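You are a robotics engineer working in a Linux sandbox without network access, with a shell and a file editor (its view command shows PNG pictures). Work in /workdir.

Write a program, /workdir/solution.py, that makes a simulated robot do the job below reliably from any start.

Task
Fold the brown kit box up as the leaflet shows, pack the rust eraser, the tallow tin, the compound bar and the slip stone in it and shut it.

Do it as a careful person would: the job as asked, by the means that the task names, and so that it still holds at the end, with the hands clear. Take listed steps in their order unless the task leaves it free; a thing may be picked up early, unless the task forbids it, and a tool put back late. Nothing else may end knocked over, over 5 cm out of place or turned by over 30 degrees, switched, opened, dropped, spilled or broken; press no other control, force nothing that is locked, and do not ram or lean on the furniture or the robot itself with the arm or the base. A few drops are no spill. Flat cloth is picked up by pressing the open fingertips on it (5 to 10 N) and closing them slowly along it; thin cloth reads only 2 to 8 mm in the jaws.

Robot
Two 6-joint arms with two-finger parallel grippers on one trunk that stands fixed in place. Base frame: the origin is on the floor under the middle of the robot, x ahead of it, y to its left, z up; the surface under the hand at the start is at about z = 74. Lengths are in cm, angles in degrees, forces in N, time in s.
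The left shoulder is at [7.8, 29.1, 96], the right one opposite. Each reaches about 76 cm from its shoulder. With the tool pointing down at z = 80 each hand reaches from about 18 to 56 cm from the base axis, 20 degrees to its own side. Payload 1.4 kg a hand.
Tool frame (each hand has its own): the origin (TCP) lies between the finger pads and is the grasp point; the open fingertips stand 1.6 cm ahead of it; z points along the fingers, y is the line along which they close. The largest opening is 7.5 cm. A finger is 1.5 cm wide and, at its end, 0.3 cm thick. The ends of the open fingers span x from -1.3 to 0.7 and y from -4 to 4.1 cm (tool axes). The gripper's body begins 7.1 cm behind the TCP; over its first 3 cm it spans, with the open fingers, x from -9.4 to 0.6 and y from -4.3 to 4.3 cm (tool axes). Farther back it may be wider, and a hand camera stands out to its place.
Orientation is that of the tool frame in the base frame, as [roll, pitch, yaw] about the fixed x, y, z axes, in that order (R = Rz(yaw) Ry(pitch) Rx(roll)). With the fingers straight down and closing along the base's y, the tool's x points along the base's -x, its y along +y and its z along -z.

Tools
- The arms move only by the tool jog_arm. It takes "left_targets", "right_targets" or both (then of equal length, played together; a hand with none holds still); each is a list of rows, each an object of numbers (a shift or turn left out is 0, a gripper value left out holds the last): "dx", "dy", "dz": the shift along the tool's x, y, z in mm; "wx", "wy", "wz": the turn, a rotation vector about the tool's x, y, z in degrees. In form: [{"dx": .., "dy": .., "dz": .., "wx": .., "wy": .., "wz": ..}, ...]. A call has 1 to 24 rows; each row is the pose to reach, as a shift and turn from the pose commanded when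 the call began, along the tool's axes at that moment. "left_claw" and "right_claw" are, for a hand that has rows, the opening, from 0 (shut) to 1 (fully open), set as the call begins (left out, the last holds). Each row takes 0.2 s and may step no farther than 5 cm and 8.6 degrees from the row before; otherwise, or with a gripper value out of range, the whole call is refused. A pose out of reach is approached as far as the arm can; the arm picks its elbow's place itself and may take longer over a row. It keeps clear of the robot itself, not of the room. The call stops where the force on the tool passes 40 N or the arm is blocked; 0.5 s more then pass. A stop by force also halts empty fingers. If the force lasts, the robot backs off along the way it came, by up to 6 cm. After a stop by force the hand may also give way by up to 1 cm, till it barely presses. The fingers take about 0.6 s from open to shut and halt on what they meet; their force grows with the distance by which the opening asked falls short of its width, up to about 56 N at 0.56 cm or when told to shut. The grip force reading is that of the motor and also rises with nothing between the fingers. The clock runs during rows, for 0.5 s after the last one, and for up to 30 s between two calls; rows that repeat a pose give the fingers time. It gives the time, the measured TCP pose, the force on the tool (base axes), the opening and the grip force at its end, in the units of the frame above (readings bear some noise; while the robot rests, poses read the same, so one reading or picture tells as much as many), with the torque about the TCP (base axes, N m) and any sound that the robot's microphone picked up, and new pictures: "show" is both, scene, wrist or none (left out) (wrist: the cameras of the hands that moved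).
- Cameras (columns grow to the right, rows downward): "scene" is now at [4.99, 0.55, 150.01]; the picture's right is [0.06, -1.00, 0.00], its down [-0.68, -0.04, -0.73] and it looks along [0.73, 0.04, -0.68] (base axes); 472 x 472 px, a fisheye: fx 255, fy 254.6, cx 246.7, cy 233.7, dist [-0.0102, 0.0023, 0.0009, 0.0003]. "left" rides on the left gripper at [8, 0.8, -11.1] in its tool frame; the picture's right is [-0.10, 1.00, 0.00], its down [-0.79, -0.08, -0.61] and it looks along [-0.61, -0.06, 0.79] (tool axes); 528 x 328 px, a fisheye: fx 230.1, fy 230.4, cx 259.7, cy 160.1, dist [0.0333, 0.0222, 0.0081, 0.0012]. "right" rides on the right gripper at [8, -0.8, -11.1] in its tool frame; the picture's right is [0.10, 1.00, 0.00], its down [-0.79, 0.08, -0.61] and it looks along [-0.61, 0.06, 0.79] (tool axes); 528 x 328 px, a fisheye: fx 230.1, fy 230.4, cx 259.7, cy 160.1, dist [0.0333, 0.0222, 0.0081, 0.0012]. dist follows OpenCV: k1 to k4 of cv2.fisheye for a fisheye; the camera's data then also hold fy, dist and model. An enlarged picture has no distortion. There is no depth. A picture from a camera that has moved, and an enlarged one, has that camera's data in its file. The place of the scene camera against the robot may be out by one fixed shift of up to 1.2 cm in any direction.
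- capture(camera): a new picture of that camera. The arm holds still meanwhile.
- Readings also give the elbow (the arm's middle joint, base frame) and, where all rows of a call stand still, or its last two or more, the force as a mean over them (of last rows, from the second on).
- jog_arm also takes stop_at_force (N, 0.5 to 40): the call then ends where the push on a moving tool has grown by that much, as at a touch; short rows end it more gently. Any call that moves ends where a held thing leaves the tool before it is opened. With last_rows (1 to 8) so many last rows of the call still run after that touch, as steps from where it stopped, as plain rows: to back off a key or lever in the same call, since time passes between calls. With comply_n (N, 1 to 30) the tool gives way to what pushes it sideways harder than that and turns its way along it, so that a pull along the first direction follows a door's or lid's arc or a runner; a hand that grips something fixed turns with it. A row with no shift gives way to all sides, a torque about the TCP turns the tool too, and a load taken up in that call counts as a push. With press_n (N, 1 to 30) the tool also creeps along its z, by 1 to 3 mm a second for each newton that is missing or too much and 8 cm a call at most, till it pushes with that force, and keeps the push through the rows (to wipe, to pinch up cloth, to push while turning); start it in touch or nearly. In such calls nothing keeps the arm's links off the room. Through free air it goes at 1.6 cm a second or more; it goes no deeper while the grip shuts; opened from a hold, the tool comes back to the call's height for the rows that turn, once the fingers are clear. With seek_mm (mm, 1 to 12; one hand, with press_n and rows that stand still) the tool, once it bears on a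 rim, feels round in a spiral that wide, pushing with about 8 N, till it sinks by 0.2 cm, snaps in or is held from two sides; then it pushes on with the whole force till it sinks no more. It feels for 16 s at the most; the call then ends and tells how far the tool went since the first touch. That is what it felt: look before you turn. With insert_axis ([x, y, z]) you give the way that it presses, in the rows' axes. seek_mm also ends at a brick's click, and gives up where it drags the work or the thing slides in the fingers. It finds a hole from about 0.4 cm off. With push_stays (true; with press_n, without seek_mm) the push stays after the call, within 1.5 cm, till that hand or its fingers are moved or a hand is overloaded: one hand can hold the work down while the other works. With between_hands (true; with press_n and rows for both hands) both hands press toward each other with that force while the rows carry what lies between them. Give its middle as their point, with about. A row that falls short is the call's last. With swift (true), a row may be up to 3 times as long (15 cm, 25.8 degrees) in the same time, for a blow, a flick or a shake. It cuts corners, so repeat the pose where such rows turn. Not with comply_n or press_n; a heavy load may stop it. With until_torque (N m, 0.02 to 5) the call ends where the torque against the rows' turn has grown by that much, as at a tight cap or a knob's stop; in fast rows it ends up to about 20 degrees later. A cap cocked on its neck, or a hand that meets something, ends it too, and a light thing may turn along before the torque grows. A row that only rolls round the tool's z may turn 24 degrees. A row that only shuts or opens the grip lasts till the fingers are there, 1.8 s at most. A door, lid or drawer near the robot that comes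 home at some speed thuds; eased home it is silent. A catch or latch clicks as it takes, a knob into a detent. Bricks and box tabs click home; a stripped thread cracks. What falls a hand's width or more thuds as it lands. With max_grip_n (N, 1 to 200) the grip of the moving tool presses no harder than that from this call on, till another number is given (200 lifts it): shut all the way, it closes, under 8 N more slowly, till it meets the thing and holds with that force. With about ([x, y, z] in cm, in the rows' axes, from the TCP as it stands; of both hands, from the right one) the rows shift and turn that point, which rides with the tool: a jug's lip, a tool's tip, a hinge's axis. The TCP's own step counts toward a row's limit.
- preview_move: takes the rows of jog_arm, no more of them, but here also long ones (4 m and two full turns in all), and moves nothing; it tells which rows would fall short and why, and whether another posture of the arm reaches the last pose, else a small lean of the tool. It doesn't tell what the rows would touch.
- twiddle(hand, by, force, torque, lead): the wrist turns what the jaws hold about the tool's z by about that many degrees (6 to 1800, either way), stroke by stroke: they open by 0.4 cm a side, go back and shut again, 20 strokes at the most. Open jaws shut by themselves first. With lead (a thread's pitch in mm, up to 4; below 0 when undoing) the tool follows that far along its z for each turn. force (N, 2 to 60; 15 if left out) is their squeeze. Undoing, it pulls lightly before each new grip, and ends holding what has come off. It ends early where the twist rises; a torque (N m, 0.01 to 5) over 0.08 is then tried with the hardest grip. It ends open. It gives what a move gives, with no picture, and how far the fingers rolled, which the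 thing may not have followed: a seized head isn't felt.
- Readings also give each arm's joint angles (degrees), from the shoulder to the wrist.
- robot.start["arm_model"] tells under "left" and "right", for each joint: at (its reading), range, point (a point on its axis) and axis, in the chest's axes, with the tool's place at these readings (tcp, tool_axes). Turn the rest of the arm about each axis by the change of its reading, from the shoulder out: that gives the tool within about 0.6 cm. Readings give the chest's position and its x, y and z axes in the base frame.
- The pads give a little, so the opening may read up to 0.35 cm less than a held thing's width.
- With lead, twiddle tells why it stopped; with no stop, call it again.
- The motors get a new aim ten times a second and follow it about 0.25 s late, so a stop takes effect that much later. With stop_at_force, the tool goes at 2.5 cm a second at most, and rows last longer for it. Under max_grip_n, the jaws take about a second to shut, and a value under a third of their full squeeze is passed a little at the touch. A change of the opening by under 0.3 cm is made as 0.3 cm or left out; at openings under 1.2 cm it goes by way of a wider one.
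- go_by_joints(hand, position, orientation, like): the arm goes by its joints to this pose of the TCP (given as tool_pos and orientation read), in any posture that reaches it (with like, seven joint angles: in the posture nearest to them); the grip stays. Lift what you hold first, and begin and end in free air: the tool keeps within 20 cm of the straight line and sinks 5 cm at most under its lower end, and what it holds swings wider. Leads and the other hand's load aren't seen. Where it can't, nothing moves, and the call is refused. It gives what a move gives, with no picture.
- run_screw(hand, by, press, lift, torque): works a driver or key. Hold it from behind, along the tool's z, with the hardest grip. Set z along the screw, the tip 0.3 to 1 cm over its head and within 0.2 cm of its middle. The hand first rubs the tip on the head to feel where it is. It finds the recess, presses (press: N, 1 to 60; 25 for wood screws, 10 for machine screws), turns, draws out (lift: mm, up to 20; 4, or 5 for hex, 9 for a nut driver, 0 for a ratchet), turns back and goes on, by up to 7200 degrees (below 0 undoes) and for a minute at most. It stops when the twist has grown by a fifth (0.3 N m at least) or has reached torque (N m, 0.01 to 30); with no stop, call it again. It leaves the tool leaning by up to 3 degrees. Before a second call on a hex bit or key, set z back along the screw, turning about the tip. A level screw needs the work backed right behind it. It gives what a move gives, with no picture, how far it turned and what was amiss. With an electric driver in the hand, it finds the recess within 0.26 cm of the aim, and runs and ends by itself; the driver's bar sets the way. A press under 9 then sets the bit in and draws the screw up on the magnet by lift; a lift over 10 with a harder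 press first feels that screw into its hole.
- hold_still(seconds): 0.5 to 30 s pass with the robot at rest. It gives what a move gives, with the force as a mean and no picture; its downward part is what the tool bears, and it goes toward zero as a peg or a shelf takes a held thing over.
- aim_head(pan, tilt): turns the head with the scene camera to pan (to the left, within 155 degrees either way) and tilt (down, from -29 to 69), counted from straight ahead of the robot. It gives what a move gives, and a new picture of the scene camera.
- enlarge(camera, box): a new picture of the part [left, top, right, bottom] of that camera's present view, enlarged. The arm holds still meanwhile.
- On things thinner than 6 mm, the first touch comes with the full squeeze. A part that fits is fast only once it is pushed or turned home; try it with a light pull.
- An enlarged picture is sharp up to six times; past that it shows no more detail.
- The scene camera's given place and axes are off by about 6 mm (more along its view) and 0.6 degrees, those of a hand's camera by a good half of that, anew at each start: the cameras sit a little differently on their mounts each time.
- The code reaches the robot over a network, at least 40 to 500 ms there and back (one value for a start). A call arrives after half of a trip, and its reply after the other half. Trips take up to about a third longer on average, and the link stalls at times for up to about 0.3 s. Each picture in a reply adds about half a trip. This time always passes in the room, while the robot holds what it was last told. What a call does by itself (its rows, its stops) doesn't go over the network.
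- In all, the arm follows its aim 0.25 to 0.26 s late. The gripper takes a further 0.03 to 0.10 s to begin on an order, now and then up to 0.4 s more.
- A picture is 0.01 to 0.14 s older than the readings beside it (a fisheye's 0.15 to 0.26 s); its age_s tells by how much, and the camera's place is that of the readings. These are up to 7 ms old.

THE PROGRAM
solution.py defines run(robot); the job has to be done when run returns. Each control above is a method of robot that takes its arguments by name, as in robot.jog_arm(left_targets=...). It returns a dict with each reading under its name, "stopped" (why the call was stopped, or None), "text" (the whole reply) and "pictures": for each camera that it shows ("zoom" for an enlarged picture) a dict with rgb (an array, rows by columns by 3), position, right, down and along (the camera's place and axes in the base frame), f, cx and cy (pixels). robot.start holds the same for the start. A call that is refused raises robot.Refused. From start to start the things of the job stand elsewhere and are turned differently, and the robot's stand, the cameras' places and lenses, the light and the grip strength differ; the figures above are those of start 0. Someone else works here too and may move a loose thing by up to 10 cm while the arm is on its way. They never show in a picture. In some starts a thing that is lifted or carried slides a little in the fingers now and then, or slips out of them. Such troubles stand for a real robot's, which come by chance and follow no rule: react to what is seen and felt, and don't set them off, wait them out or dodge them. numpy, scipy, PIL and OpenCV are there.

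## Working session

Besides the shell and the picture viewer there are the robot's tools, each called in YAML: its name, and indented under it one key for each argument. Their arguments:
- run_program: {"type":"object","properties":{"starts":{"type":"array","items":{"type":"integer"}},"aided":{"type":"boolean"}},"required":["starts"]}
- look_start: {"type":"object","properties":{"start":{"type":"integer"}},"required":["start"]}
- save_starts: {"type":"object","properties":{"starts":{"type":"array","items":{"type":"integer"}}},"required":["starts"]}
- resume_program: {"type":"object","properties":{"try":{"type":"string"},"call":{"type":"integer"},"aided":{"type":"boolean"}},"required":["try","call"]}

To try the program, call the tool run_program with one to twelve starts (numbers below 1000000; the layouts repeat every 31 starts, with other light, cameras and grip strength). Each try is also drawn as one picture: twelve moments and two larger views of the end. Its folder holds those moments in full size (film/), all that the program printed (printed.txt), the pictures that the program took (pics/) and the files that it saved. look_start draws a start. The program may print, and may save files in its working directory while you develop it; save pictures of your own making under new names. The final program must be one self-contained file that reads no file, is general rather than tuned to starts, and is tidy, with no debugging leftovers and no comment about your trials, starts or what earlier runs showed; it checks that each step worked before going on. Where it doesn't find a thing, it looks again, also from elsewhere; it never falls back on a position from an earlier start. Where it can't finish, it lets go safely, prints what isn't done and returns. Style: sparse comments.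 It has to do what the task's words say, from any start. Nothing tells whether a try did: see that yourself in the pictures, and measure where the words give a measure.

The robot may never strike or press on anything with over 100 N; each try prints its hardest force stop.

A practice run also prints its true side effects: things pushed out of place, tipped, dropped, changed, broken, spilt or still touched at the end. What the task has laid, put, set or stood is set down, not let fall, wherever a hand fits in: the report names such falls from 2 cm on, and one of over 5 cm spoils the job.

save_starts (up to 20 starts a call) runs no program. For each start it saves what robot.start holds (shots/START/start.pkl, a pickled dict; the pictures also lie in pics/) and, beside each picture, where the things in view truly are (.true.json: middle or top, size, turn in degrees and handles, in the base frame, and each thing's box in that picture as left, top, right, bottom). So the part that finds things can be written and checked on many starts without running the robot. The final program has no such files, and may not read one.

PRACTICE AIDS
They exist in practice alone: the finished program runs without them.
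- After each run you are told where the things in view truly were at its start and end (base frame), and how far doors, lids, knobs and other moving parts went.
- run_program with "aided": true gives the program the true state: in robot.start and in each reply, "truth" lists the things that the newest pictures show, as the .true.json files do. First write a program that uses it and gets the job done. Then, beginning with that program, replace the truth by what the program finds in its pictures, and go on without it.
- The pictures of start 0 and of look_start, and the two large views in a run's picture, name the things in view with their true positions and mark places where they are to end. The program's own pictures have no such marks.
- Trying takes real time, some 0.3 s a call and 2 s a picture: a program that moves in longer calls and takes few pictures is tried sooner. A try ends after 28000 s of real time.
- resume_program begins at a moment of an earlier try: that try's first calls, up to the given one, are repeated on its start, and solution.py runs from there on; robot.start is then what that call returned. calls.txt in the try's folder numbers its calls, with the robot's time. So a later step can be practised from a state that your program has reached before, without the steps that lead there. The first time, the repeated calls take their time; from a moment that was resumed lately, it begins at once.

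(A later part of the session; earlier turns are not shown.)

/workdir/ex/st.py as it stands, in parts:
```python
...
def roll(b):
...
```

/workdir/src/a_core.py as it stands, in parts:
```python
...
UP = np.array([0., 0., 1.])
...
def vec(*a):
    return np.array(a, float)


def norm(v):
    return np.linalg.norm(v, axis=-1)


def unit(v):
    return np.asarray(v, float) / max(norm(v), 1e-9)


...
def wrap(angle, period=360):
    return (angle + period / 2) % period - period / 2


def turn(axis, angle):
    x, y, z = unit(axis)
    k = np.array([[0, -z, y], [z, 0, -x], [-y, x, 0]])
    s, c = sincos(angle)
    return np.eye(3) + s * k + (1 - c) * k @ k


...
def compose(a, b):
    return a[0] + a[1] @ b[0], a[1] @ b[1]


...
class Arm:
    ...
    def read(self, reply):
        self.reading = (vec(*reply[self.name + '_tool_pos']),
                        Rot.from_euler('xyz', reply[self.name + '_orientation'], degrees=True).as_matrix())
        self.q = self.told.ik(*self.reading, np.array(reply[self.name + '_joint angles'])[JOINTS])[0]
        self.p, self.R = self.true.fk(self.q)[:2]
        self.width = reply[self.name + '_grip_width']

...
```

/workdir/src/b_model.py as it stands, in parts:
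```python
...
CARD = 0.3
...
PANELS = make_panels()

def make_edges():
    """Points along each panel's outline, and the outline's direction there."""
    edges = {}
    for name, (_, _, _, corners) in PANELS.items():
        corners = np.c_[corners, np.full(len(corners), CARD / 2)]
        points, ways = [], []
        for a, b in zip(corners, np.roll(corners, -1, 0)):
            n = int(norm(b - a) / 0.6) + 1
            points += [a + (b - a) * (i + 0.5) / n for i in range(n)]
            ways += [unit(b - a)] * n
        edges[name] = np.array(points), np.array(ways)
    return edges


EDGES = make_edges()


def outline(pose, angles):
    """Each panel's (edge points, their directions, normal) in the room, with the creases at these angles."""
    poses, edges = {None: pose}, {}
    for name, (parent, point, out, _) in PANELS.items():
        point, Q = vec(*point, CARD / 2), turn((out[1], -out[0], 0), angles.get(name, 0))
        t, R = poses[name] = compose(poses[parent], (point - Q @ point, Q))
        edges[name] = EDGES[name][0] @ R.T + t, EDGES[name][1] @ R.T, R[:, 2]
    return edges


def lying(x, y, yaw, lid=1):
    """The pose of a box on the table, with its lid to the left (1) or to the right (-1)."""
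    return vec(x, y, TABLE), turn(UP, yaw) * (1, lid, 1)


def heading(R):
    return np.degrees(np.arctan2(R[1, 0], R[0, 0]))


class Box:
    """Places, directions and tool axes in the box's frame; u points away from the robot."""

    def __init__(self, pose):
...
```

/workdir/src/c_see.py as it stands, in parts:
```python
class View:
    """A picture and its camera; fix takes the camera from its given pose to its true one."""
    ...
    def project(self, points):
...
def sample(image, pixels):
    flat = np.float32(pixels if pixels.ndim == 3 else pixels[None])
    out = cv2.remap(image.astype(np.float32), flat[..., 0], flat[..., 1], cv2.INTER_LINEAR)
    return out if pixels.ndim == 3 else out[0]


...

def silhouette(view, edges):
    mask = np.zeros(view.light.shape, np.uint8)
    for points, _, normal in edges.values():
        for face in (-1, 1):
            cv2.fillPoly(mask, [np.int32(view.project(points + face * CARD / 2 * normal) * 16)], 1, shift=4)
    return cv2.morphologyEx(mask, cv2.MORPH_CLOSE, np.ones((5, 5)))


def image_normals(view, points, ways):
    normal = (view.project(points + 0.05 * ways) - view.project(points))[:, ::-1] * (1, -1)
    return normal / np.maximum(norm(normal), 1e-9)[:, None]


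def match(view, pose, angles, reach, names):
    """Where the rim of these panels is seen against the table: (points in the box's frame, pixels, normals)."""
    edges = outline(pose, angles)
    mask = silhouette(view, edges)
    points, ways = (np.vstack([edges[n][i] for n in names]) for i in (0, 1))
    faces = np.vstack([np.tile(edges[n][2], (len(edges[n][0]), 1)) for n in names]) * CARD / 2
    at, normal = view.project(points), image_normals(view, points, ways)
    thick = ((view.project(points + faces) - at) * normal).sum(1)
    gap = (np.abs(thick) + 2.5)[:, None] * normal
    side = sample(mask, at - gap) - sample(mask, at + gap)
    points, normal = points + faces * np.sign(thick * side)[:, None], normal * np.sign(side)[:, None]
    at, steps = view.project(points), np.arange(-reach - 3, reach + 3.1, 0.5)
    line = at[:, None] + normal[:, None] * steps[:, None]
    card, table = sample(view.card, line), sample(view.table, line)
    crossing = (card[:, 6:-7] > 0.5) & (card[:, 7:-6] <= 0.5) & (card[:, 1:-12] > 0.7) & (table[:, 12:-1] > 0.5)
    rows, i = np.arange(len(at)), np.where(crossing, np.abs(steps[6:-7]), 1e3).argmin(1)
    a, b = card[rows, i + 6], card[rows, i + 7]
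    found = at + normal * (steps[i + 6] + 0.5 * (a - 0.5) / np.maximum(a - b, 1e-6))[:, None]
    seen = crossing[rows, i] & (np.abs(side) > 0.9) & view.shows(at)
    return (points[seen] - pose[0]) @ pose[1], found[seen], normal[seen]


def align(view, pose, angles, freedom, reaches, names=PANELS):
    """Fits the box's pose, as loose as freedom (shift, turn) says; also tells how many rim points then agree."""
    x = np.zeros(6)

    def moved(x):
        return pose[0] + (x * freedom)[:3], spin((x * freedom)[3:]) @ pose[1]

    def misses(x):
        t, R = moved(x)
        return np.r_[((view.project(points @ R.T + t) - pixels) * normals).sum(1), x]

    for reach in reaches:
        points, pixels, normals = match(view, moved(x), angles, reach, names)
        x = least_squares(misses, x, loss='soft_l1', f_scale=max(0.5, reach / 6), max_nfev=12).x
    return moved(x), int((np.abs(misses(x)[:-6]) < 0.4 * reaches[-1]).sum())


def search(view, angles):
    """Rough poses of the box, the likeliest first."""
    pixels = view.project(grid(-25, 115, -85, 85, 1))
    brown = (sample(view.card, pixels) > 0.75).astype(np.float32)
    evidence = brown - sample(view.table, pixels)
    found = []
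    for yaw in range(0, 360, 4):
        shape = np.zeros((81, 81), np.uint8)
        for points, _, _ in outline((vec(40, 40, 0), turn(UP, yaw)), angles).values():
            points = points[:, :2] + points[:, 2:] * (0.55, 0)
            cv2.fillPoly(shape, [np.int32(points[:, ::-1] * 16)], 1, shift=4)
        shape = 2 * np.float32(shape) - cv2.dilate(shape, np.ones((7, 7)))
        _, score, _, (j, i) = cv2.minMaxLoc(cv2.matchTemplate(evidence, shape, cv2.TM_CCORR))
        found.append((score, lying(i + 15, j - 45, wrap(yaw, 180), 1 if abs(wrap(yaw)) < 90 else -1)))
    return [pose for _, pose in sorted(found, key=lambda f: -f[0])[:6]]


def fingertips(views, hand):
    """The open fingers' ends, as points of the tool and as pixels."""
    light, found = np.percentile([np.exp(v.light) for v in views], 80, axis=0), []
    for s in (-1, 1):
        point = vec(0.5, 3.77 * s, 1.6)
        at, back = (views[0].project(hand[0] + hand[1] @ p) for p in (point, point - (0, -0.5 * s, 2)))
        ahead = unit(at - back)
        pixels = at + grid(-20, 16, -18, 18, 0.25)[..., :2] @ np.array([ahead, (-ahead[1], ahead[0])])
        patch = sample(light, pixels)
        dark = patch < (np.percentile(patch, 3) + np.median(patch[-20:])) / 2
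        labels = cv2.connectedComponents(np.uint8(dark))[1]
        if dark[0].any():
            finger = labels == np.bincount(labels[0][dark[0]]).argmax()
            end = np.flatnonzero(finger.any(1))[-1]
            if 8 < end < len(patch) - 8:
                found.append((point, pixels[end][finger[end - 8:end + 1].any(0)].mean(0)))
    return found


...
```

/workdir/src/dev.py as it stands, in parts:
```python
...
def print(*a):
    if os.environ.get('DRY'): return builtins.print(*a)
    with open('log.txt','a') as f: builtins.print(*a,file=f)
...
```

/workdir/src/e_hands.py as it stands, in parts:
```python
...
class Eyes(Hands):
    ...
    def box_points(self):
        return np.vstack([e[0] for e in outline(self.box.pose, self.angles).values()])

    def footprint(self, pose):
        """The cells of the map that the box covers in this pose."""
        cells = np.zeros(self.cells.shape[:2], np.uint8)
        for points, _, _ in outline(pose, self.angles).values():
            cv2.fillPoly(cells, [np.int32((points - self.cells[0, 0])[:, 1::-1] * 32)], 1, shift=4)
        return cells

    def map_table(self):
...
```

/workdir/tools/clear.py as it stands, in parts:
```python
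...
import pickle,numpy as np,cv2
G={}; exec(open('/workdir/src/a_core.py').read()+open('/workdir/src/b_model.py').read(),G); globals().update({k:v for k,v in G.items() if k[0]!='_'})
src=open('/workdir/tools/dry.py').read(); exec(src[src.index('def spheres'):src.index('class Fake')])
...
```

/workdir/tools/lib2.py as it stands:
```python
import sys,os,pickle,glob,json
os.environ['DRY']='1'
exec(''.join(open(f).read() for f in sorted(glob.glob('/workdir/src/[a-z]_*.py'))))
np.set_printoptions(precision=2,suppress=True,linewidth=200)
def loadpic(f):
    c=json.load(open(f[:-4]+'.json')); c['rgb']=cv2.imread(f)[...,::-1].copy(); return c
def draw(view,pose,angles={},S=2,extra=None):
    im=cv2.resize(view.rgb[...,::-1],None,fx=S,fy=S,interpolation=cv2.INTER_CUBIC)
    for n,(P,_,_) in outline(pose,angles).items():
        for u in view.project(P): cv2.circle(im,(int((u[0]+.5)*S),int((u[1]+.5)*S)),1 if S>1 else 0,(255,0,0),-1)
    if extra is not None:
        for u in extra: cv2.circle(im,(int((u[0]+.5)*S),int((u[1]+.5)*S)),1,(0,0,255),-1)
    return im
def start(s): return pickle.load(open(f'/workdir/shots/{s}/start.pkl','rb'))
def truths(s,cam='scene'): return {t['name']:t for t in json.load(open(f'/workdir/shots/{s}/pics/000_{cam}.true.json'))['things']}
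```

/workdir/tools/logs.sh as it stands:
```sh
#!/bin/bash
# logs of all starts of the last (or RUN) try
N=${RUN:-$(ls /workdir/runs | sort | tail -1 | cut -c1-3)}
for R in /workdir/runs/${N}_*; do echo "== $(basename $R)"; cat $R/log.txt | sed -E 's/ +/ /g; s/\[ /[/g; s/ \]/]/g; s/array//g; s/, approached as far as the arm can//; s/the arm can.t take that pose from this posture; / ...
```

resume_program:
  try: "053_start7"
  call: 234
  aided: true

```text
start 7: the program ran to its end; ended at 772 s after 137 calls; force stops 0; side effects: none; picture: runs/054_start7/film.png
truly, at the start (base frame, cm): brown kit box middle [49.0, 9.5, 74.1], turned -11.0 degrees; rust eraser middle [51.5, 43.6, 75.3], turned -150.0 degrees; brown kit box inside top [49.0, 9.6, 74.3], turned -11.0 degrees; tallow tin middle [45.0, -21.5, 75.0], turned 175.0 degrees; compound bar middle [38.2, 50.7, 75.0], turned 119.0 degrees; slip stone middle [52.5, -36.4, 74.9], turned -92.0 degrees; brown kit box left back ear middle [39.1, 23.0, 74.1], turned to 0.0 degrees (shut 90.0, open 0.0); brown kit box left side middle [36.8, 11.9, 74.1], turned to 0.0 degrees (shut 90.0, open 0.0); brown kit box left front ear middle [34.6, 0.9, 74.1], turned to 0.0 degrees (shut 90.0, open 0.0); brown kit box left lid wing middle [42.4, 34.0, 74.2], turned to 0.0 degrees (shut 90.0, open 0.0); brown kit box back wall middle [51.3, 20.7, 74.1], turned to -0.0 degrees (shut 90.0, open 0.0); brown kit box inner wall middle [45.5, -7.7, 74.1], turned to 0.0 degrees (shut 90.0, open 0.0); brown kit box wall top middle [46.1, -4.8, 74.1], turned to 0.0 degrees (shut 90.0, open 0.0); brown kit box front wall middle [46.7, -1.7, 74.1], turned to -0.0 degrees (shut 90.0, open 0.0); brown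 kit box lid middle [53.4, 31.4, 74.1], turned to 0.0 degrees (shut 90.0, open 0.0); brown kit box right back ear middle [63.4, 18.0, 74.1], turned to 0.0 degrees (shut 90.0, open 0.0)
truly, at the end (base frame, cm): brown kit box middle [42.5, -6.4, 74.1], turned -1.0 degrees; rust eraser middle [32.2, 42.3, 75.0], turned -153.0 degrees; brown kit box inside top [42.5, -6.3, 74.3], turned -1.0 degrees; tallow tin middle [42.5, -31.4, 75.0], turned 154.0 degrees; compound bar middle [38.2, 50.7, 75.0], turned 119.0 degrees; slip stone middle [52.5, -36.4, 74.9], turned -92.0 degrees; brown kit box lid flap middle [42.8, 15.1, 93.3], turned to 54.0 degrees (shut 90.0, open 0.0); brown kit box left lid wing middle [31.9, 10.3, 85.6], turned to 40.3 degrees (shut 90.0, open 0.0); brown kit box wall top middle [42.3, -14.8, 79.7], turned to 82.2 degrees (shut 90.0, open 0.0); brown kit box left front ear middle [35.5, -14.7, 77.0], turned to 89.6 degrees (shut 90.0, open 0.0); brown kit box lid middle [42.8, 11.1, 84.5], turned to 12.2 degrees (shut 90.0, open 0.0); brown kit box front wall middle [42.3, -15.1, 76.9], turned to 89.5 degrees (shut 90.0, open 0.0); brown kit box inner wall middle [42.3, -14.4, 77.0], turned to 97.0 degrees (shut 90.0, open 0.0); brown kit box left side middle [32.7, -6.3, 76.9], turned to 88.8 degrees (shut 90.0, open 0.0); brown kit box right lid wing middle [51.7, 9.4, 86.0], turned to 97.3 degrees (shut 90.0, open 0.0); brown kit box left back ear middle [35.8, 2.0, 77.0], turned to 90.0 degrees (shut 90.0, open 0.0)
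truly, parts that move: brown kit box left back ear turns from 90 (shut) to 0 (open) degrees: 0 at the start, 0 to 90.5 on the way, 90 at the end; brown kit box left side turns from 90 (shut) to 0 (open) degrees: 0 at the start, 0 to 89.6 on the way, 88.8 at the end; brown kit box left front ear turns from 90 (shut) to 0 (open) degrees: 0 at the start, 0 to 90.8 on the way, 89.6 at the end; brown kit box left lid wing turns from 90 (shut) to 0 (open) degrees: 0 at the start, 0 to 77.7 on the way, 40.3 at the end; brown kit box back wall turns from 90 (shut) to 0 (open) degrees: -0 at the start, -4.5 to 90.5 on the way, 42.1 at the end; brown kit box inner wall turns from 90 (shut) to 0 (open) degrees: 0 at the start, 0 to 109.9 on the way, 97 at the end; brown kit box wall top turns from 90 (shut) to 0 (open) degrees: 0 at the start, 0 to 82.6 on the way, 82.2 at the end; brown kit box front wall turns from 90 (shut) to 0 (open) degrees: -0 at the start, -0 to 90.5 on the way, 89.5 at the end
```

```bash
cd /workdir; tools/logs.sh
```

```text
== 054_start7
[237] hold l at [-11.4 24.6 0.5] off [-0.2 0.2 -0.2] F [0. -0. -12.9] w 0.0
[239] clamp r at [9.8 2.6 1.9] off [0.2 0.1 0.4] F [-0.3 0.3 -1.] w 0.24
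[241] tilt: wing- 36, lid 3, back -3 | 40.9 -5.9 2 tilt 36
[241] top r at [4.9 2.7 13.4] off [0.3 0.1 0.2] F [-1.7 0.1 1.7] w 0.21
[248] look (42.8 -6.5 3) n=249: wing- 12, lid 0, back 0 | 43.3 -5.9 3 
[254] look (42.5 -6.1 2) n=245: | 43.0 -5.6 2 
[257] hold l at [10. 24.3 0.5] off [-0.3 0.1 -0.3] F [-0. -0.2 -13.8] w 0.0
[259] clamp r at [-9.6 2.5 1.7] off [0.1 0. 0.2] F [0.2 0.6 -1.2] w 0.27
[261] tilt: wing+ 35, lid 3, back -4 | 44.8 -5.4 1 tilt 36
[261] top r at [-5.2 2.6 13.1] off [-0.7 0.1 0.2] F [1.3 -0.2 1.5] w 0.21
[268] look (42.5 -6.4 1) n=240: lid 0, wing+ 12, back 0 | 43.0 -5.9 1 
[271] hold l at [-0.7 32.6 0.4] off [-0.1 0.3 -0.2] F [-0.1 -0.6 -14.2] w 0.0
[273] clamp r at [-9.6 2.7 2.2] off [0.1 0.2 0.7] F [1.2 2.3 -4.9] w 0.27
[275] tilt: flap 32, lid 3 | 42.4 -0.9 0 tilt 34
[275] top r at [-10.2 8.6 17.2] off [-0.6 -0.1 -0.1] F [1.1 0.9 1.4] w 0.21
[282] look (42.0 -6.6 -1) n=243: flap 10, lid 0 | 42.4 -6.1 -1 
MARK creased 282
[285] hold l at [-1.2 11.5 0.1] off [-0. 0.1 -0.4] F [-0.1 -1.7 -18.5] w 0.0
[287] on r at [0.1 -8.5 3.6] off [0.1 0.5 0.6] F [-0.9 3.3 -0.7] w 0.0
[289] 45: front 90, back 49 | 42.5 -3.1 -1 tilt 49
[289] 45 r at [0.1 -0.3 15.2] off [0.1 0.7 0.5] F [-0.9 3.6 -4.9] w 0.0
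[289] h l at [-1.3 11.5 0.1] off [-0.1 0.1 -0.4] F [-0.1 -1.6 -18.6] w 0.0
[291] 88: back 90 | 42.6 2.7 -1 tilt 90
[291] 88 r at [0.2 12. 17.6] off [0.2 0.4 0.4] F [-1. 0.3 -8.2] w 0.0
[291] h l at [-1.3 11.5 0.1] off [-0.1 0.1 -0.4] F [-0.1 -1.5 -18.5] w 0.0
[294] free: back 25 | 42.4 -5.3 -1 tilt 25
[297] look (41.9 -6.6 -0) n=142: back 27 | 42.4 -6.1 -1 
MARK back 297
[300] hold r at [-2.6 17.7 0.1] off [0.2 -0.4 -0.4] F [2.3 -0. -15.5] w 0.0
[301] lid held: | 42.4 -5.2 -1 tilt 26
[303] down l at [14.8 25.2 0.6] off [-0.3 0.2 0.2] F [0.3 -0.8 -4.1] w 7.44
[304] in l at [14. 25.1 0.8] off [0.4 0.1 0.2] F [-4.2 -0.3 -2.5] w 7.5
[306] lift: wing+ 67 | 42.4 -5.2 -1 tilt 26
[306] 60 l at [11.4 25.1 4.1] off [-0.4 0. 0.8] F [-3.7 -0.9 0.1] w 7.47
 swing a 59 r 4.2 M 17
 swing a 76 r 4.0 M 17
 swing a 92 r 3.9 M 17
 swing a 114 r 3.7 M 17
 swing a 141 r 3.9 M 17
 swing a 160 r 3.8 M 17
 swing a 165 r 3.7 M 17
[313] over: wing+ 169 | 42.4 -5.2 -1 tilt 26
[313] over l at [5.6 25.3 1.5] off [-0.3 0.2 0.2] F [-0.5 -0.9 -5.9] w 7.44
[319] look (43.4 -4.3 9) n=68: wing+ 97 | 42.5 -5.3 -1 tilt 26
[322] hold r at [2.7 17.8 0.2] off [-0.9 -0.5 -1.] F [-3.5 -1. -12.1] w 0.0
[323] lid held: | 42.4 -5.3 -1 tilt 26
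[325] down l at [-14.8 24.8 0.2] off [0.3 -0.2 0.5] F [0.8 -4.6 -9.4] w 7.44
[326] in l at [-10.9 24.4 0.7] off [2.7 -0.6 1.] F [2.5 -3.1 -7.] w 7.44
[328] lift: wing- 72 | 42.4 -5.3 -1 tilt 26
[328] 60 l at [-7.8 23.9 4.1] off [0.9 -0.5 0.8] F [5.2 -1.6 -2.] w 7.47
 swing a 111 r 3.9 M 17
 swing a 125 r 3.6 M 17
 swing a 137 r 3.1 M 17
 swing a 149 r 2.6 M 17
 swing a 161 r 2.0 M 17
 swing a 165 r 1.6 M 17
[334] over: wing- 67 | 42.4 -5.3 -1 tilt 26
[334] over l at [-7.6 25. 0.9] off [-1.7 0.6 -0.4] F [2.1 -1.4 -4.9] w 7.47
[340] look (41.8 -6.6 1) n=86: wing- 40 | 42.4 -6.3 -1 
[343] hold r at [0. 18.2 0.1] off [-0.1 -0. -0.3] F [0.1 2.8 -14.6] w 0.0
[344] lid held: back 25 | 42.4 -5.5 -1 tilt 25
[346] down l at [0. 36.4 0.2] off [0. 0.1 0.2] F [-0.1 -0.6 -4.1] w 7.44
[347] in l at [-0.3 34.2 0.2] off [-0.3 -0.6 0.1] F [0.1 -2.8 -2.4] w 7.47
[349] lift: flap 73 | 42.4 -5.5 -1 tilt 25
[349] 60 l at [-0.4 31.1 3.8] off [-0.1 -0.9 0.5] F [-0.1 -3.9 0.8] w 7.47
 swing a 79 r 3.4 M 17
 swing a 110 r 3.7 M 17
[351] over: flap 102 | 42.4 -5.5 -1 tilt 25
[351] over l at [-0.4 29.2 4.] off [-0.1 -0.9 0.2] F [-0.1 -3.5 -0.1] w 7.47
[357] look (41.9 -6.8 -0) n=100: flap 54, back 27 | 42.4 -6.3 -1 
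MARK flap 357
[360] hold r at [0. -1.4 0.1] off [-0. -0.2 -0.3] F [-0.2 1.9 -14.4] w 0.0
[364] 90: lid 6, back 87 | 42.4 -6.4 -1 
[364] 90 l at [0.1 7.8 19.7] off [0.1 -0.1 0.6] F [-0. -1.2 -0.8] w 0.0
 wall 87 lid 6
[366] 30: lid 28, back 90 | 42.4 -6.4 -1 
[366] 30 l at [0.1 1.9 17.9] off [0.1 0.1 0.6] F [0.6 -3.4 -1.2] w 0.0
 wall 91 lid 28
[371] look (41.7 -6.5 3) n=47: lid 12, back 42 | 42.5 -6.4 -1 
MARK raised 371
```

```bash
cd /workdir; cat > tools/lk.py <<'E'
exec(open('/workdir/tools/lib2.py').read())
def load(f):
    d=pickle.load(open(f,'rb')); d['view']=View(d['pic'],d['fix']); return d
if __name__=='__main__' and len(sys.argv)>1:
    ims=[]
    for f in sys.argv[1:]:
        d=load(f); ims.append(cv2.resize(d['view'].rgb[...,::-1],None,fx=1.15,fy=1.15,interpolation=cv2.INTER_CUBIC)[90:450])
    while len(ims)%2: ims.append(ims[0]*0)
    cv2.imwrite('/tmp/a.png',np.vstack([np.hstack(ims[i:i+2]) for i in range(0,len(ims),2)]))
E
python3 tools/lk.py runs/049_start7/look_130.pkl runs/049_start7/look_182.pkl runs/049_start7/look_221.pkl runs/054_start7/look_{297,357,371}.pkl
```

```text
(no output)
```

View /tmp/a.png

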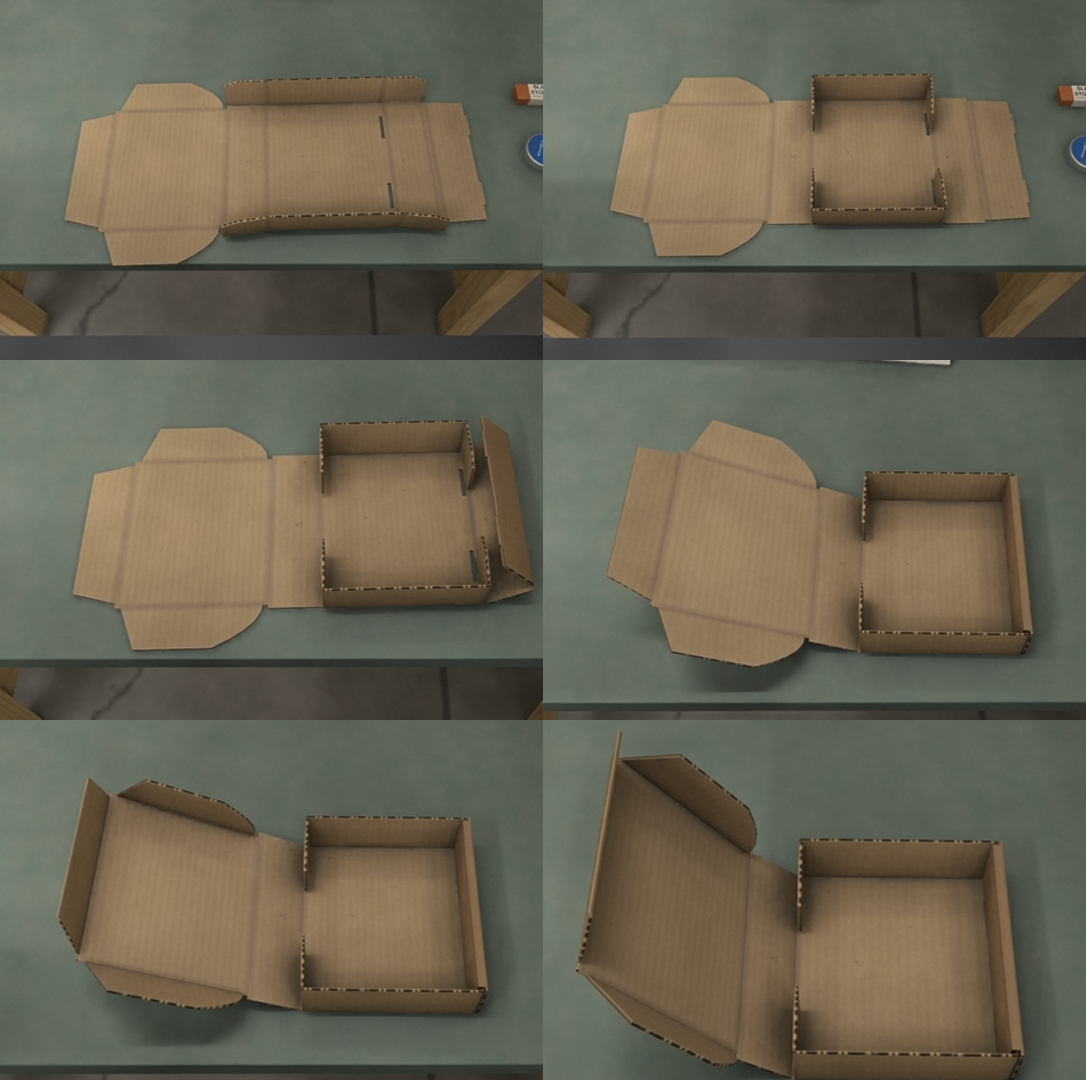

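```bash
cd /workdir; cp -r src /tmp/src_bak; python3 - <<'E'
p='/workdir/src/b_model.py'; s=open(p).read()
i=s.index("def make_edges():"); j=s.index("def lying(")
s=s[:i]+'''def make_edges():
    """Points along all outlines, the outlines' directions there, and each panel's share of them."""
    points, ways, parts = [], [], {}
    for name, (_, _, _, corners) in PANELS.items():
        corners, first = np.c_[corners, np.full(len(corners), CARD / 2)], len(points)
        for a, b in zip(corners, np.roll(corners, -1, 0)):
            n = int(norm(b - a) / 0.6) + 1
            points += [a + (b - a) * i / n for i in range(n)]
            ways += [unit(b - a)] * n
        parts[name] = slice(first, len(points))
    return np.array([points, ways, np.tile(UP, (len(ways), 1))]), parts


EDGES, PARTS = make_edges()


def outline(pose, angles):
    """The outlines' points, directions and face normals in the room, with the creases at these angles."""
    poses, edges = {None: pose}, np.empty_like(EDGES)
    for name, (parent, point, out, _) in PANELS.items():
        t, R = poses[parent]
        if angles.get(name):
            point, Q = vec(*point, CARD / 2), turn((out[1], -out[0], 0), angles[name])
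            t, R = compose((t, R), (point - Q @ point, Q))
        poses[name] = t, R
        edges[:, PARTS[name]] = EDGES[:, PARTS[name]] @ R.T
        edges[0, PARTS[name]] += t
    return edges


def fill(image, pixels):
    """Paints the panels, given by their outlines' pixels."""
    pixels = np.int32(np.clip(pixels, -2000, 2000) * 16)
    for part in PARTS.values():
        cv2.fillConvexPoly(image, pixels[part], 1, shift=4)
    return image


'''+s[j:]
open(p,'w').write(s)

p='/workdir/src/c_see.py'; s=open(p).read()
i=s.index("def silhouette("); j=s.index("def image_normals(")
s=s[:i]+'''def silhouette(view, points, faces):
    mask = np.zeros(view.light.shape, np.uint8)
    for side in (-1, 1):
        fill(mask, view.project(points + side * CARD / 2 * faces))
    return cv2.morphologyEx(mask, cv2.MORPH_CLOSE, np.ones((5, 5)))


'''+s[j:]
s=s.replace('''def match(view, pose, angles, reach, names):
    """Where the rim of these panels is seen against the table: (points in the box's frame, pixels, normals)."""
    edges = outline(pose, angles)
    mask = silhouette(view, edges)
    points, ways = (np.vstack([edges[n][i] for n in names]) for i in (0, 1))
    faces = np.vstack([np.tile(edges[n][2], (len(edges[n][0]), 1)) for n in names]) * CARD / 2
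''','''def match(view, pose, angles, reach):
    """Where the box's rim is seen against the table: (points in the box's frame, pixels, normals)."""
    points, ways, faces = outline(pose, angles)
    mask, faces = silhouette(view, points, faces), faces * CARD / 2
''')
s=s.replace("reaches, names=PANELS):","reaches):").replace("match(view, moved(x), angles, reach, names)","match(view, moved(x), angles, reach)")
s=s.replace('''        shape = np.zeros((81, 81), np.uint8)
        for points, _, _ in outline((vec(40, 40, 0), turn(UP, yaw)), angles).values():
            points = points[:, :2] + points[:, 2:] * (0.55, 0)
            cv2.fillPoly(shape, [np.int32(points[:, ::-1] * 16)], 1, shift=4)
''','''        points = outline((vec(40, 40, 0), turn(UP, yaw)), angles)[0]
        shape = fill(np.zeros((81, 81), np.uint8), points[:, 1::-1] + points[:, 2:] * (0, 0.55))
''')
s=s.replace('''def fingertips(''','''class Gauge:
    """Measures the creases' angles in a view, by the box's silhouette and the dark flutes along its cut rims."""

    def __init__(self, view, pose):
        self.view = view
        scale = norm(view.project(pose[0] + (0, 1, 0)) - view.project(pose[0]))
        self.brown = (2 * view.card - 1) / scale ** 2
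        dark = cv2.morphologyEx(view.light, cv2.MORPH_BLACKHAT, np.ones((int(0.45 * scale) * 2 + 1,) * 2))
        self.rims = cv2.GaussianBlur(np.clip(dark - 0.06, 0, 0.4), (0, 0), 0.16 * scale)

    def likeness(self, pose, angles):
        points, _, faces = outline(pose, angles)
        rims = sample(self.rims, self.view.project(points)).sum()
        return cv2.mean(self.brown * silhouette(self.view, points, faces))[0] * self.brown.size + RIM * rims

    def scan(self, pose, angles, name, span, step):
        now = angles.get(name, 0)
        tries = np.unique(np.clip(now + np.arange(-span, span + 1, step), 0, 125 if name[0] in ('ear', 'wing') else 100))
        angles[name] = max(tries, key=lambda a: self.likeness(pose, {**angles, name: a}) - 0.01 * abs(a - now))

    def slide(self, pose, angles, step):
        """Moves the box to where it fits better."""
        best = self.likeness(pose, angles)
        for _ in range(12):
            tries = [(pose[0] + (x, y, 0), turn(UP, 4 * yaw) @ pose[1]) for x, y, yaw in step * np.r_[np.eye(3), -np.eye(3)]]
            score, better = max(((self.likeness(p, angles), p) for p in tries), key=lambda t: t[0])
            if score <= best:
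                break
            best, pose = score, better
        return pose

    def fit(self, pose, angles, names):
        """The box's pose, its angles with the named ones measured, and their likeness."""
        angles = dict(angles)
        for step, span, pitch in ((1, 120, 5), (0.3, 20, 2.5), (0, 4, 1)):
            pose = self.slide(pose, angles, step) if step else align(self.view, pose, angles, vec(1, 1, 0, 0, 0, 2), (5, 3, 2))[0]
            for name in names:
                self.scan(pose, angles, name, span, pitch)
        pose = align(self.view, pose, angles, vec(1, 1, 0, 0, 0, 2), (4, 2))[0]
        return pose, angles, self.likeness(pose, angles)


RIM = 2


def fingertips(''')
open(p,'w').write(s)

p='/workdir/src/e_hands.py'; s=open(p).read()
s=s.replace("return np.vstack([e[0] for e in outline(self.box.pose, self.angles).values()])","return outline(self.box.pose, self.angles)[0]")
s=s.replace('''        cells = np.zeros(self.cells.shape[:2], np.uint8)
        for points, _, _ in outline(pose, self.angles).values():
            cv2.fillPoly(cells, [np.int32((points - self.cells[0, 0])[:, 1::-1] * 32)], 1, shift=4)
        return cells
''','''        return fill(np.zeros(self.cells.shape[:2], np.uint8), 2 * (outline(pose, self.angles)[0] - self.cells[0, 0])[:, 1::-1])
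''')
open(p,'w').write(s)
p='/workdir/tools/lib2.py'; s=open(p).read()
s=s.replace('''    for n,(P,_,_) in outline(pose,angles).items():
        for u in view.project(P): cv2''','''    if 1:
        for u in view.project(outline(pose,angles)[0]): cv2''')
open(p,'w').write(s)
E
cat > tools/gt.py <<'E'
import sys,time
files=sys.argv[1:]; sys.argv=sys.argv[:1]
exec(open('/workdir/tools/lk.py').read())
RIM=float(os.environ.get('RIM',RIM))
nm=lambda k:k if isinstance(k,str) else k[0]+''.join('+' if x>0 else '-' for x in k[1:])
rng=np.random.default_rng(0)
for f in files:
    d=load(f); b=d['box']; lid=1 if np.linalg.det(d['pose'][1])>0 else -1
    if b['tilt']: continue
    T={**d['shown'],**d['true']}; A=dict(d['angles']); names=[n for n in PANELS if n in A and n not in('top','inner')]
    t=time.time(); g=Gauge(d['view'],d['pose']); p0=lying(*(d['pose'][0][:2]+rng.normal(0,.7,2)),heading(d['pose'][1])+rng.normal(0,2),lid)
    pose,ang,sc=g.fit(p0,A,names)
    print(f[5:8]+f[-8:-4],'%.1fs'%(time.time()-t),'%5.2f %5.2f %4.1f'%(*(pose[0][:2]-b['centre'][:2]),wrap(heading(pose[1])-b['yaw'],180)),'%4.0f'%sc,' '.join('%s %d/%d'%(nm(n),ang[n],T.get(n,0)) for n in names if abs(ang[n]-T.get(n,0))>float(os.environ.get('TOL',2.5))))
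E
python3 tools/gt.py runs/049_start7/look_*.pkl runs/054_start7/look_*.pkl
```

```text
049_066 0.1s -0.38 -0.51  0.2 1308 side+ 9/35
049_092 0.1s -0.37 -0.51 -0.2 1286 side+ 84/138
049_106 0.1s -0.45 -0.51  0.3 1275 side+ 83/86
049_130 0.1s -0.30 -0.51 -0.2 1120 side- 66/85 side+ 86/83
049_143 0.2s -0.36 -0.54  0.1 1125 side- 66/85 ear-- 1/93
049_156 0.2s -0.36 -0.53 -0.0 1104 side- 66/85 ear-- 2/93 ear+- 96/93
049_169 0.2s -0.39 -0.49 -0.2 1091 side- 66/85 ear-- 101/92 ear++ 92/165
049_182 0.3s -0.46 -0.53  0.5 1088 side- 66/85 ear-- 2/92 ear+- 99/93
049_196 0.3s -0.50 -0.49  0.2 1100 side- 67/85 ear-- 5/92 ear+- 99/92
049_221 0.4s -0.44 -0.83  0.5 1032 front 46/38 side- 67/85 ear-- 10/88 ear-+ 87/90 ear+- 102/88 ear++ 87/90
054_248 0.4s -0.44 -0.76  0.1  975 front 93/89 wing- 6/12 ear-- 99/89 ear+- 99/89
054_254 0.4s -0.20 -0.55  0.6  968 side- 65/88 wing- 4/12 ear-- 103/89 side+ 93/90 ear+- 97/89
054_268 0.5s -0.07 -0.63  0.5  962 front 92/89 side- 63/88 wing- 7/12 ear-- 110/89 side+ 95/90 wing+ 15/12 ear+- 97/89
054_282 0.5s  0.36 -0.61  1.7  945 flap 33/10 side- 59/88 ear-- 115/89 side+ 99/90 ear+- 94/89
054_297 0.6s -0.49 -0.60  0.8 1013 flap 5/10 ear-- 100/89 ear+- 97/89
054_340 0.6s -0.53 -0.48  2.0  970 front 100/89 back 29/25 wing- 43/40 ear-- 83/89 ear+- 78/89 ear++ 93/90
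054_357 0.6s -0.46 -0.54  0.5  946 flap 57/54 ear-- 83/89 ear-+ 7/89 wing+ 93/97 ear+- 96/89
054_371 0.7s -0.57 -0.14  0.2  847 front 84/89 back 45/42 side- 69/88 ear-- 94/89 ear-+ 96/90 wing+ 100/97 ear++ 98/90
```

```bash
cd /workdir; cat > /tmp/t.py <<'E'
import sys
exec(open('/workdir/tools/lk.py').read())
ims=[]
for f in ('runs/049_start7/look_182.pkl','runs/054_start7/look_357.pkl'):
    d=load(f); g=Gauge(d['view'],d['pose']); b=d['box']; T={**d['shown'],**d['true']}
    for k in T:
        if k[0]=='ear': T[k]=90
    pose=lying(b['centre'][0]-.42,b['centre'][1]-.52,b['yaw'])
    im=draw(d['view'],pose,T,S=2); r=cv2.resize(np.uint8(np.clip(g.rims*800,0,255)),None,fx=2,fy=2); c=cv2.resize(np.uint8(d['view'].card*255),None,fx=2,fy=2)
    sl=(slice(280,640),slice(370,800)) if '049' in f else (slice(280,700),slice(440,870))
    ims.append(np.hstack([im[sl],np.dstack([r]*3)[sl],np.dstack([c]*3)[sl]]))
cv2.imwrite('/tmp/a.png',np.vstack(ims))
E
python3 /tmp/t.py
```

```text
(no output)
```

View /tmp/a.png

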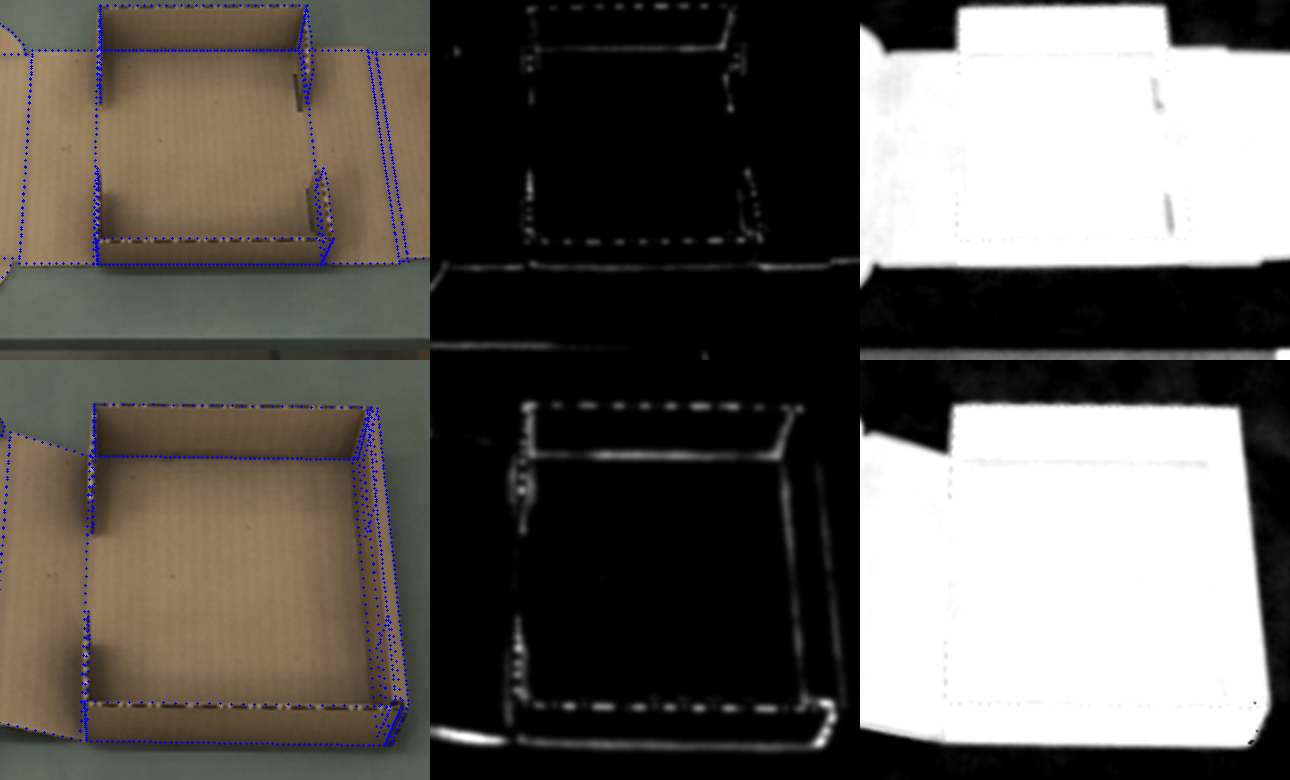

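```bash
cd /workdir; python3 - <<'E'
p='/workdir/src/c_see.py'; s=open(p).read()
i=s.index("        dark = cv2.morphologyEx(view.light, cv2.MORPH_BLACKHAT"); j=s.index("    def scan(self, pose, angles, name")
s=s[:i]+'''        dots = np.sqrt(np.maximum(cv2.cornerMinEigenVal(view.light, 3), 0))
        dots = cv2.GaussianBlur(dots, (0, 0), 0.13 * scale)
        inside = dots[view.card > 0.8]
        floor, peak = np.percentile(inside, (70, 99)) if inside.size else (0, 1)
        self.rims = np.clip((dots - floor) / max(peak - floor, floor), 0, 1) / scale / 255

    def likeness(self, pose, angles):
        points, _, faces = outline(pose, angles)
        pixels, lines = np.int32(self.view.project(points) * 16), np.zeros(self.brown.shape, np.uint8)
        cv2.polylines(lines, [pixels[part] for part in PARTS.values()], True, 255, 1, cv2.LINE_AA, 4)
        return float((self.brown * silhouette(self.view, points, faces) + RIM * self.rims * lines).sum())

'''+s[j:]
s=s.replace("RIM = 2","RIM = 1")
open(p,'w').write(s)
E
sed -i 's/g.rims\*800/g.rims\/g.rims.max()*255/' /tmp/t.py; python3 /tmp/t.py; for r in 0.4 1; do RIM=$r python3 tools/gt.py runs/049_start7/look_{130,143,182,221}.pkl runs/054_start7/look_*.pkl; done
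```

```text
049_130 0.2s -0.43 -0.50 -0.4 1139 side- 82/85
049_143 0.2s -0.43 -0.53 -0.0 1144 ear-- 96/93
049_182 0.4s -0.49 -0.49  0.5 1103 ear-+ 93/90 ear++ 94/90
049_221 0.4s -0.48 -0.72  0.4 1010 front 42/38 ear-- 95/88 ear+- 93/88 ear++ 85/90
054_248 0.5s -0.47 -0.72 -0.0  926 front 92/89 wing- 4/12 ear-- 104/89 side+ 86/90 ear+- 92/89
054_254 0.5s -0.50 -0.68  0.2  933 front 92/89 ear-- 92/89 ear+- 120/89 ear++ 85/90
054_268 0.6s -0.49 -0.90 -0.7  922 front 95/89 wing- 7/12 wing+ 69/12 ear+- 124/89 ear++ 84/90
054_282 0.7s -0.44 -0.68  0.5  928 front 92/89 flap 21/10 wing- 17/12 wing+ 28/12 ear+- 125/89 ear++ 86/90
054_297 0.7s -0.48 -0.57  0.2  986 flap 21/10 wing- 16/12 ear-- 92/89 wing+ 21/12 ear+- 119/89
054_340 0.7s -0.56 -0.59  2.3  921 front 94/89 back 29/25 wing- 46/40 ear-+ 82/89 ear+- 82/89 ear++ 94/90
054_357 0.8s -0.50 -0.78  0.8  894 front 93/89 back 24/27 flap 59/54 wing- 47/40 wing+ 88/97 ear+- 86/89 ear++ 85/90
054_371 0.8s -0.51  1.24 -0.0  736 front 71/89 back 50/42 flap 48/54 wing- 34/40 ear-+ 110/90 wing+ 106/97 ear+- 64/89 ear++ 0/90
049_130 0.2s -0.43 -0.50 -0.4 1198 
049_143 0.2s -0.43 -0.53 -0.0 1208 ear-- 96/93
049_182 0.4s -0.50 -0.49  0.5 1181 ear-+ 93/90 ear++ 96/90
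049_221 0.5s -0.48 -0.72  0.4 1083 front 42/38 ear-- 95/88 ear+- 93/88 ear++ 85/90
054_248 0.5s -0.45 -0.72  0.1 1008 front 92/89 wing- 9/12 ear-- 107/89 ear+- 125/89
054_254 0.5s -0.50 -0.68  0.2 1004 front 92/89 ear-- 104/89 ear+- 119/89 ear++ 85/90
054_268 0.6s -0.49 -0.98 -0.6  982 front 96/89 wing- 8/12 ear-- 92/89 wing+ 68/12 ear+- 125/89 ear++ 83/90
054_282 0.6s -0.44 -0.68  0.5 1000 front 92/89 flap 21/10 wing- 17/12 wing+ 25/12 ear+- 102/89 ear++ 86/90
054_297 0.7s -0.48 -0.57  0.1 1061 flap 21/10 wing- 15/12 ear-- 92/89 wing+ 19/12 ear+- 122/89
054_340 0.7s -0.47 -0.53  0.4 1020 back 22/25 flap 23/10 wing- 44/40 ear-- 108/89 ear-+ 82/89 wing+ 91/97 ear+- 83/89
054_357 0.7s -1.22 -0.78  0.9  948 front 93/89 back 30/27 flap 50/54 side- 96/88 wing- 47/40 side+ 81/90 ear++ 86/90
054_371 0.8s -0.54 -0.16  0.2  822 front 85/89 flap 100/54 ear-+ 96/90 ear+- 79/89 ear++ 98/90
```

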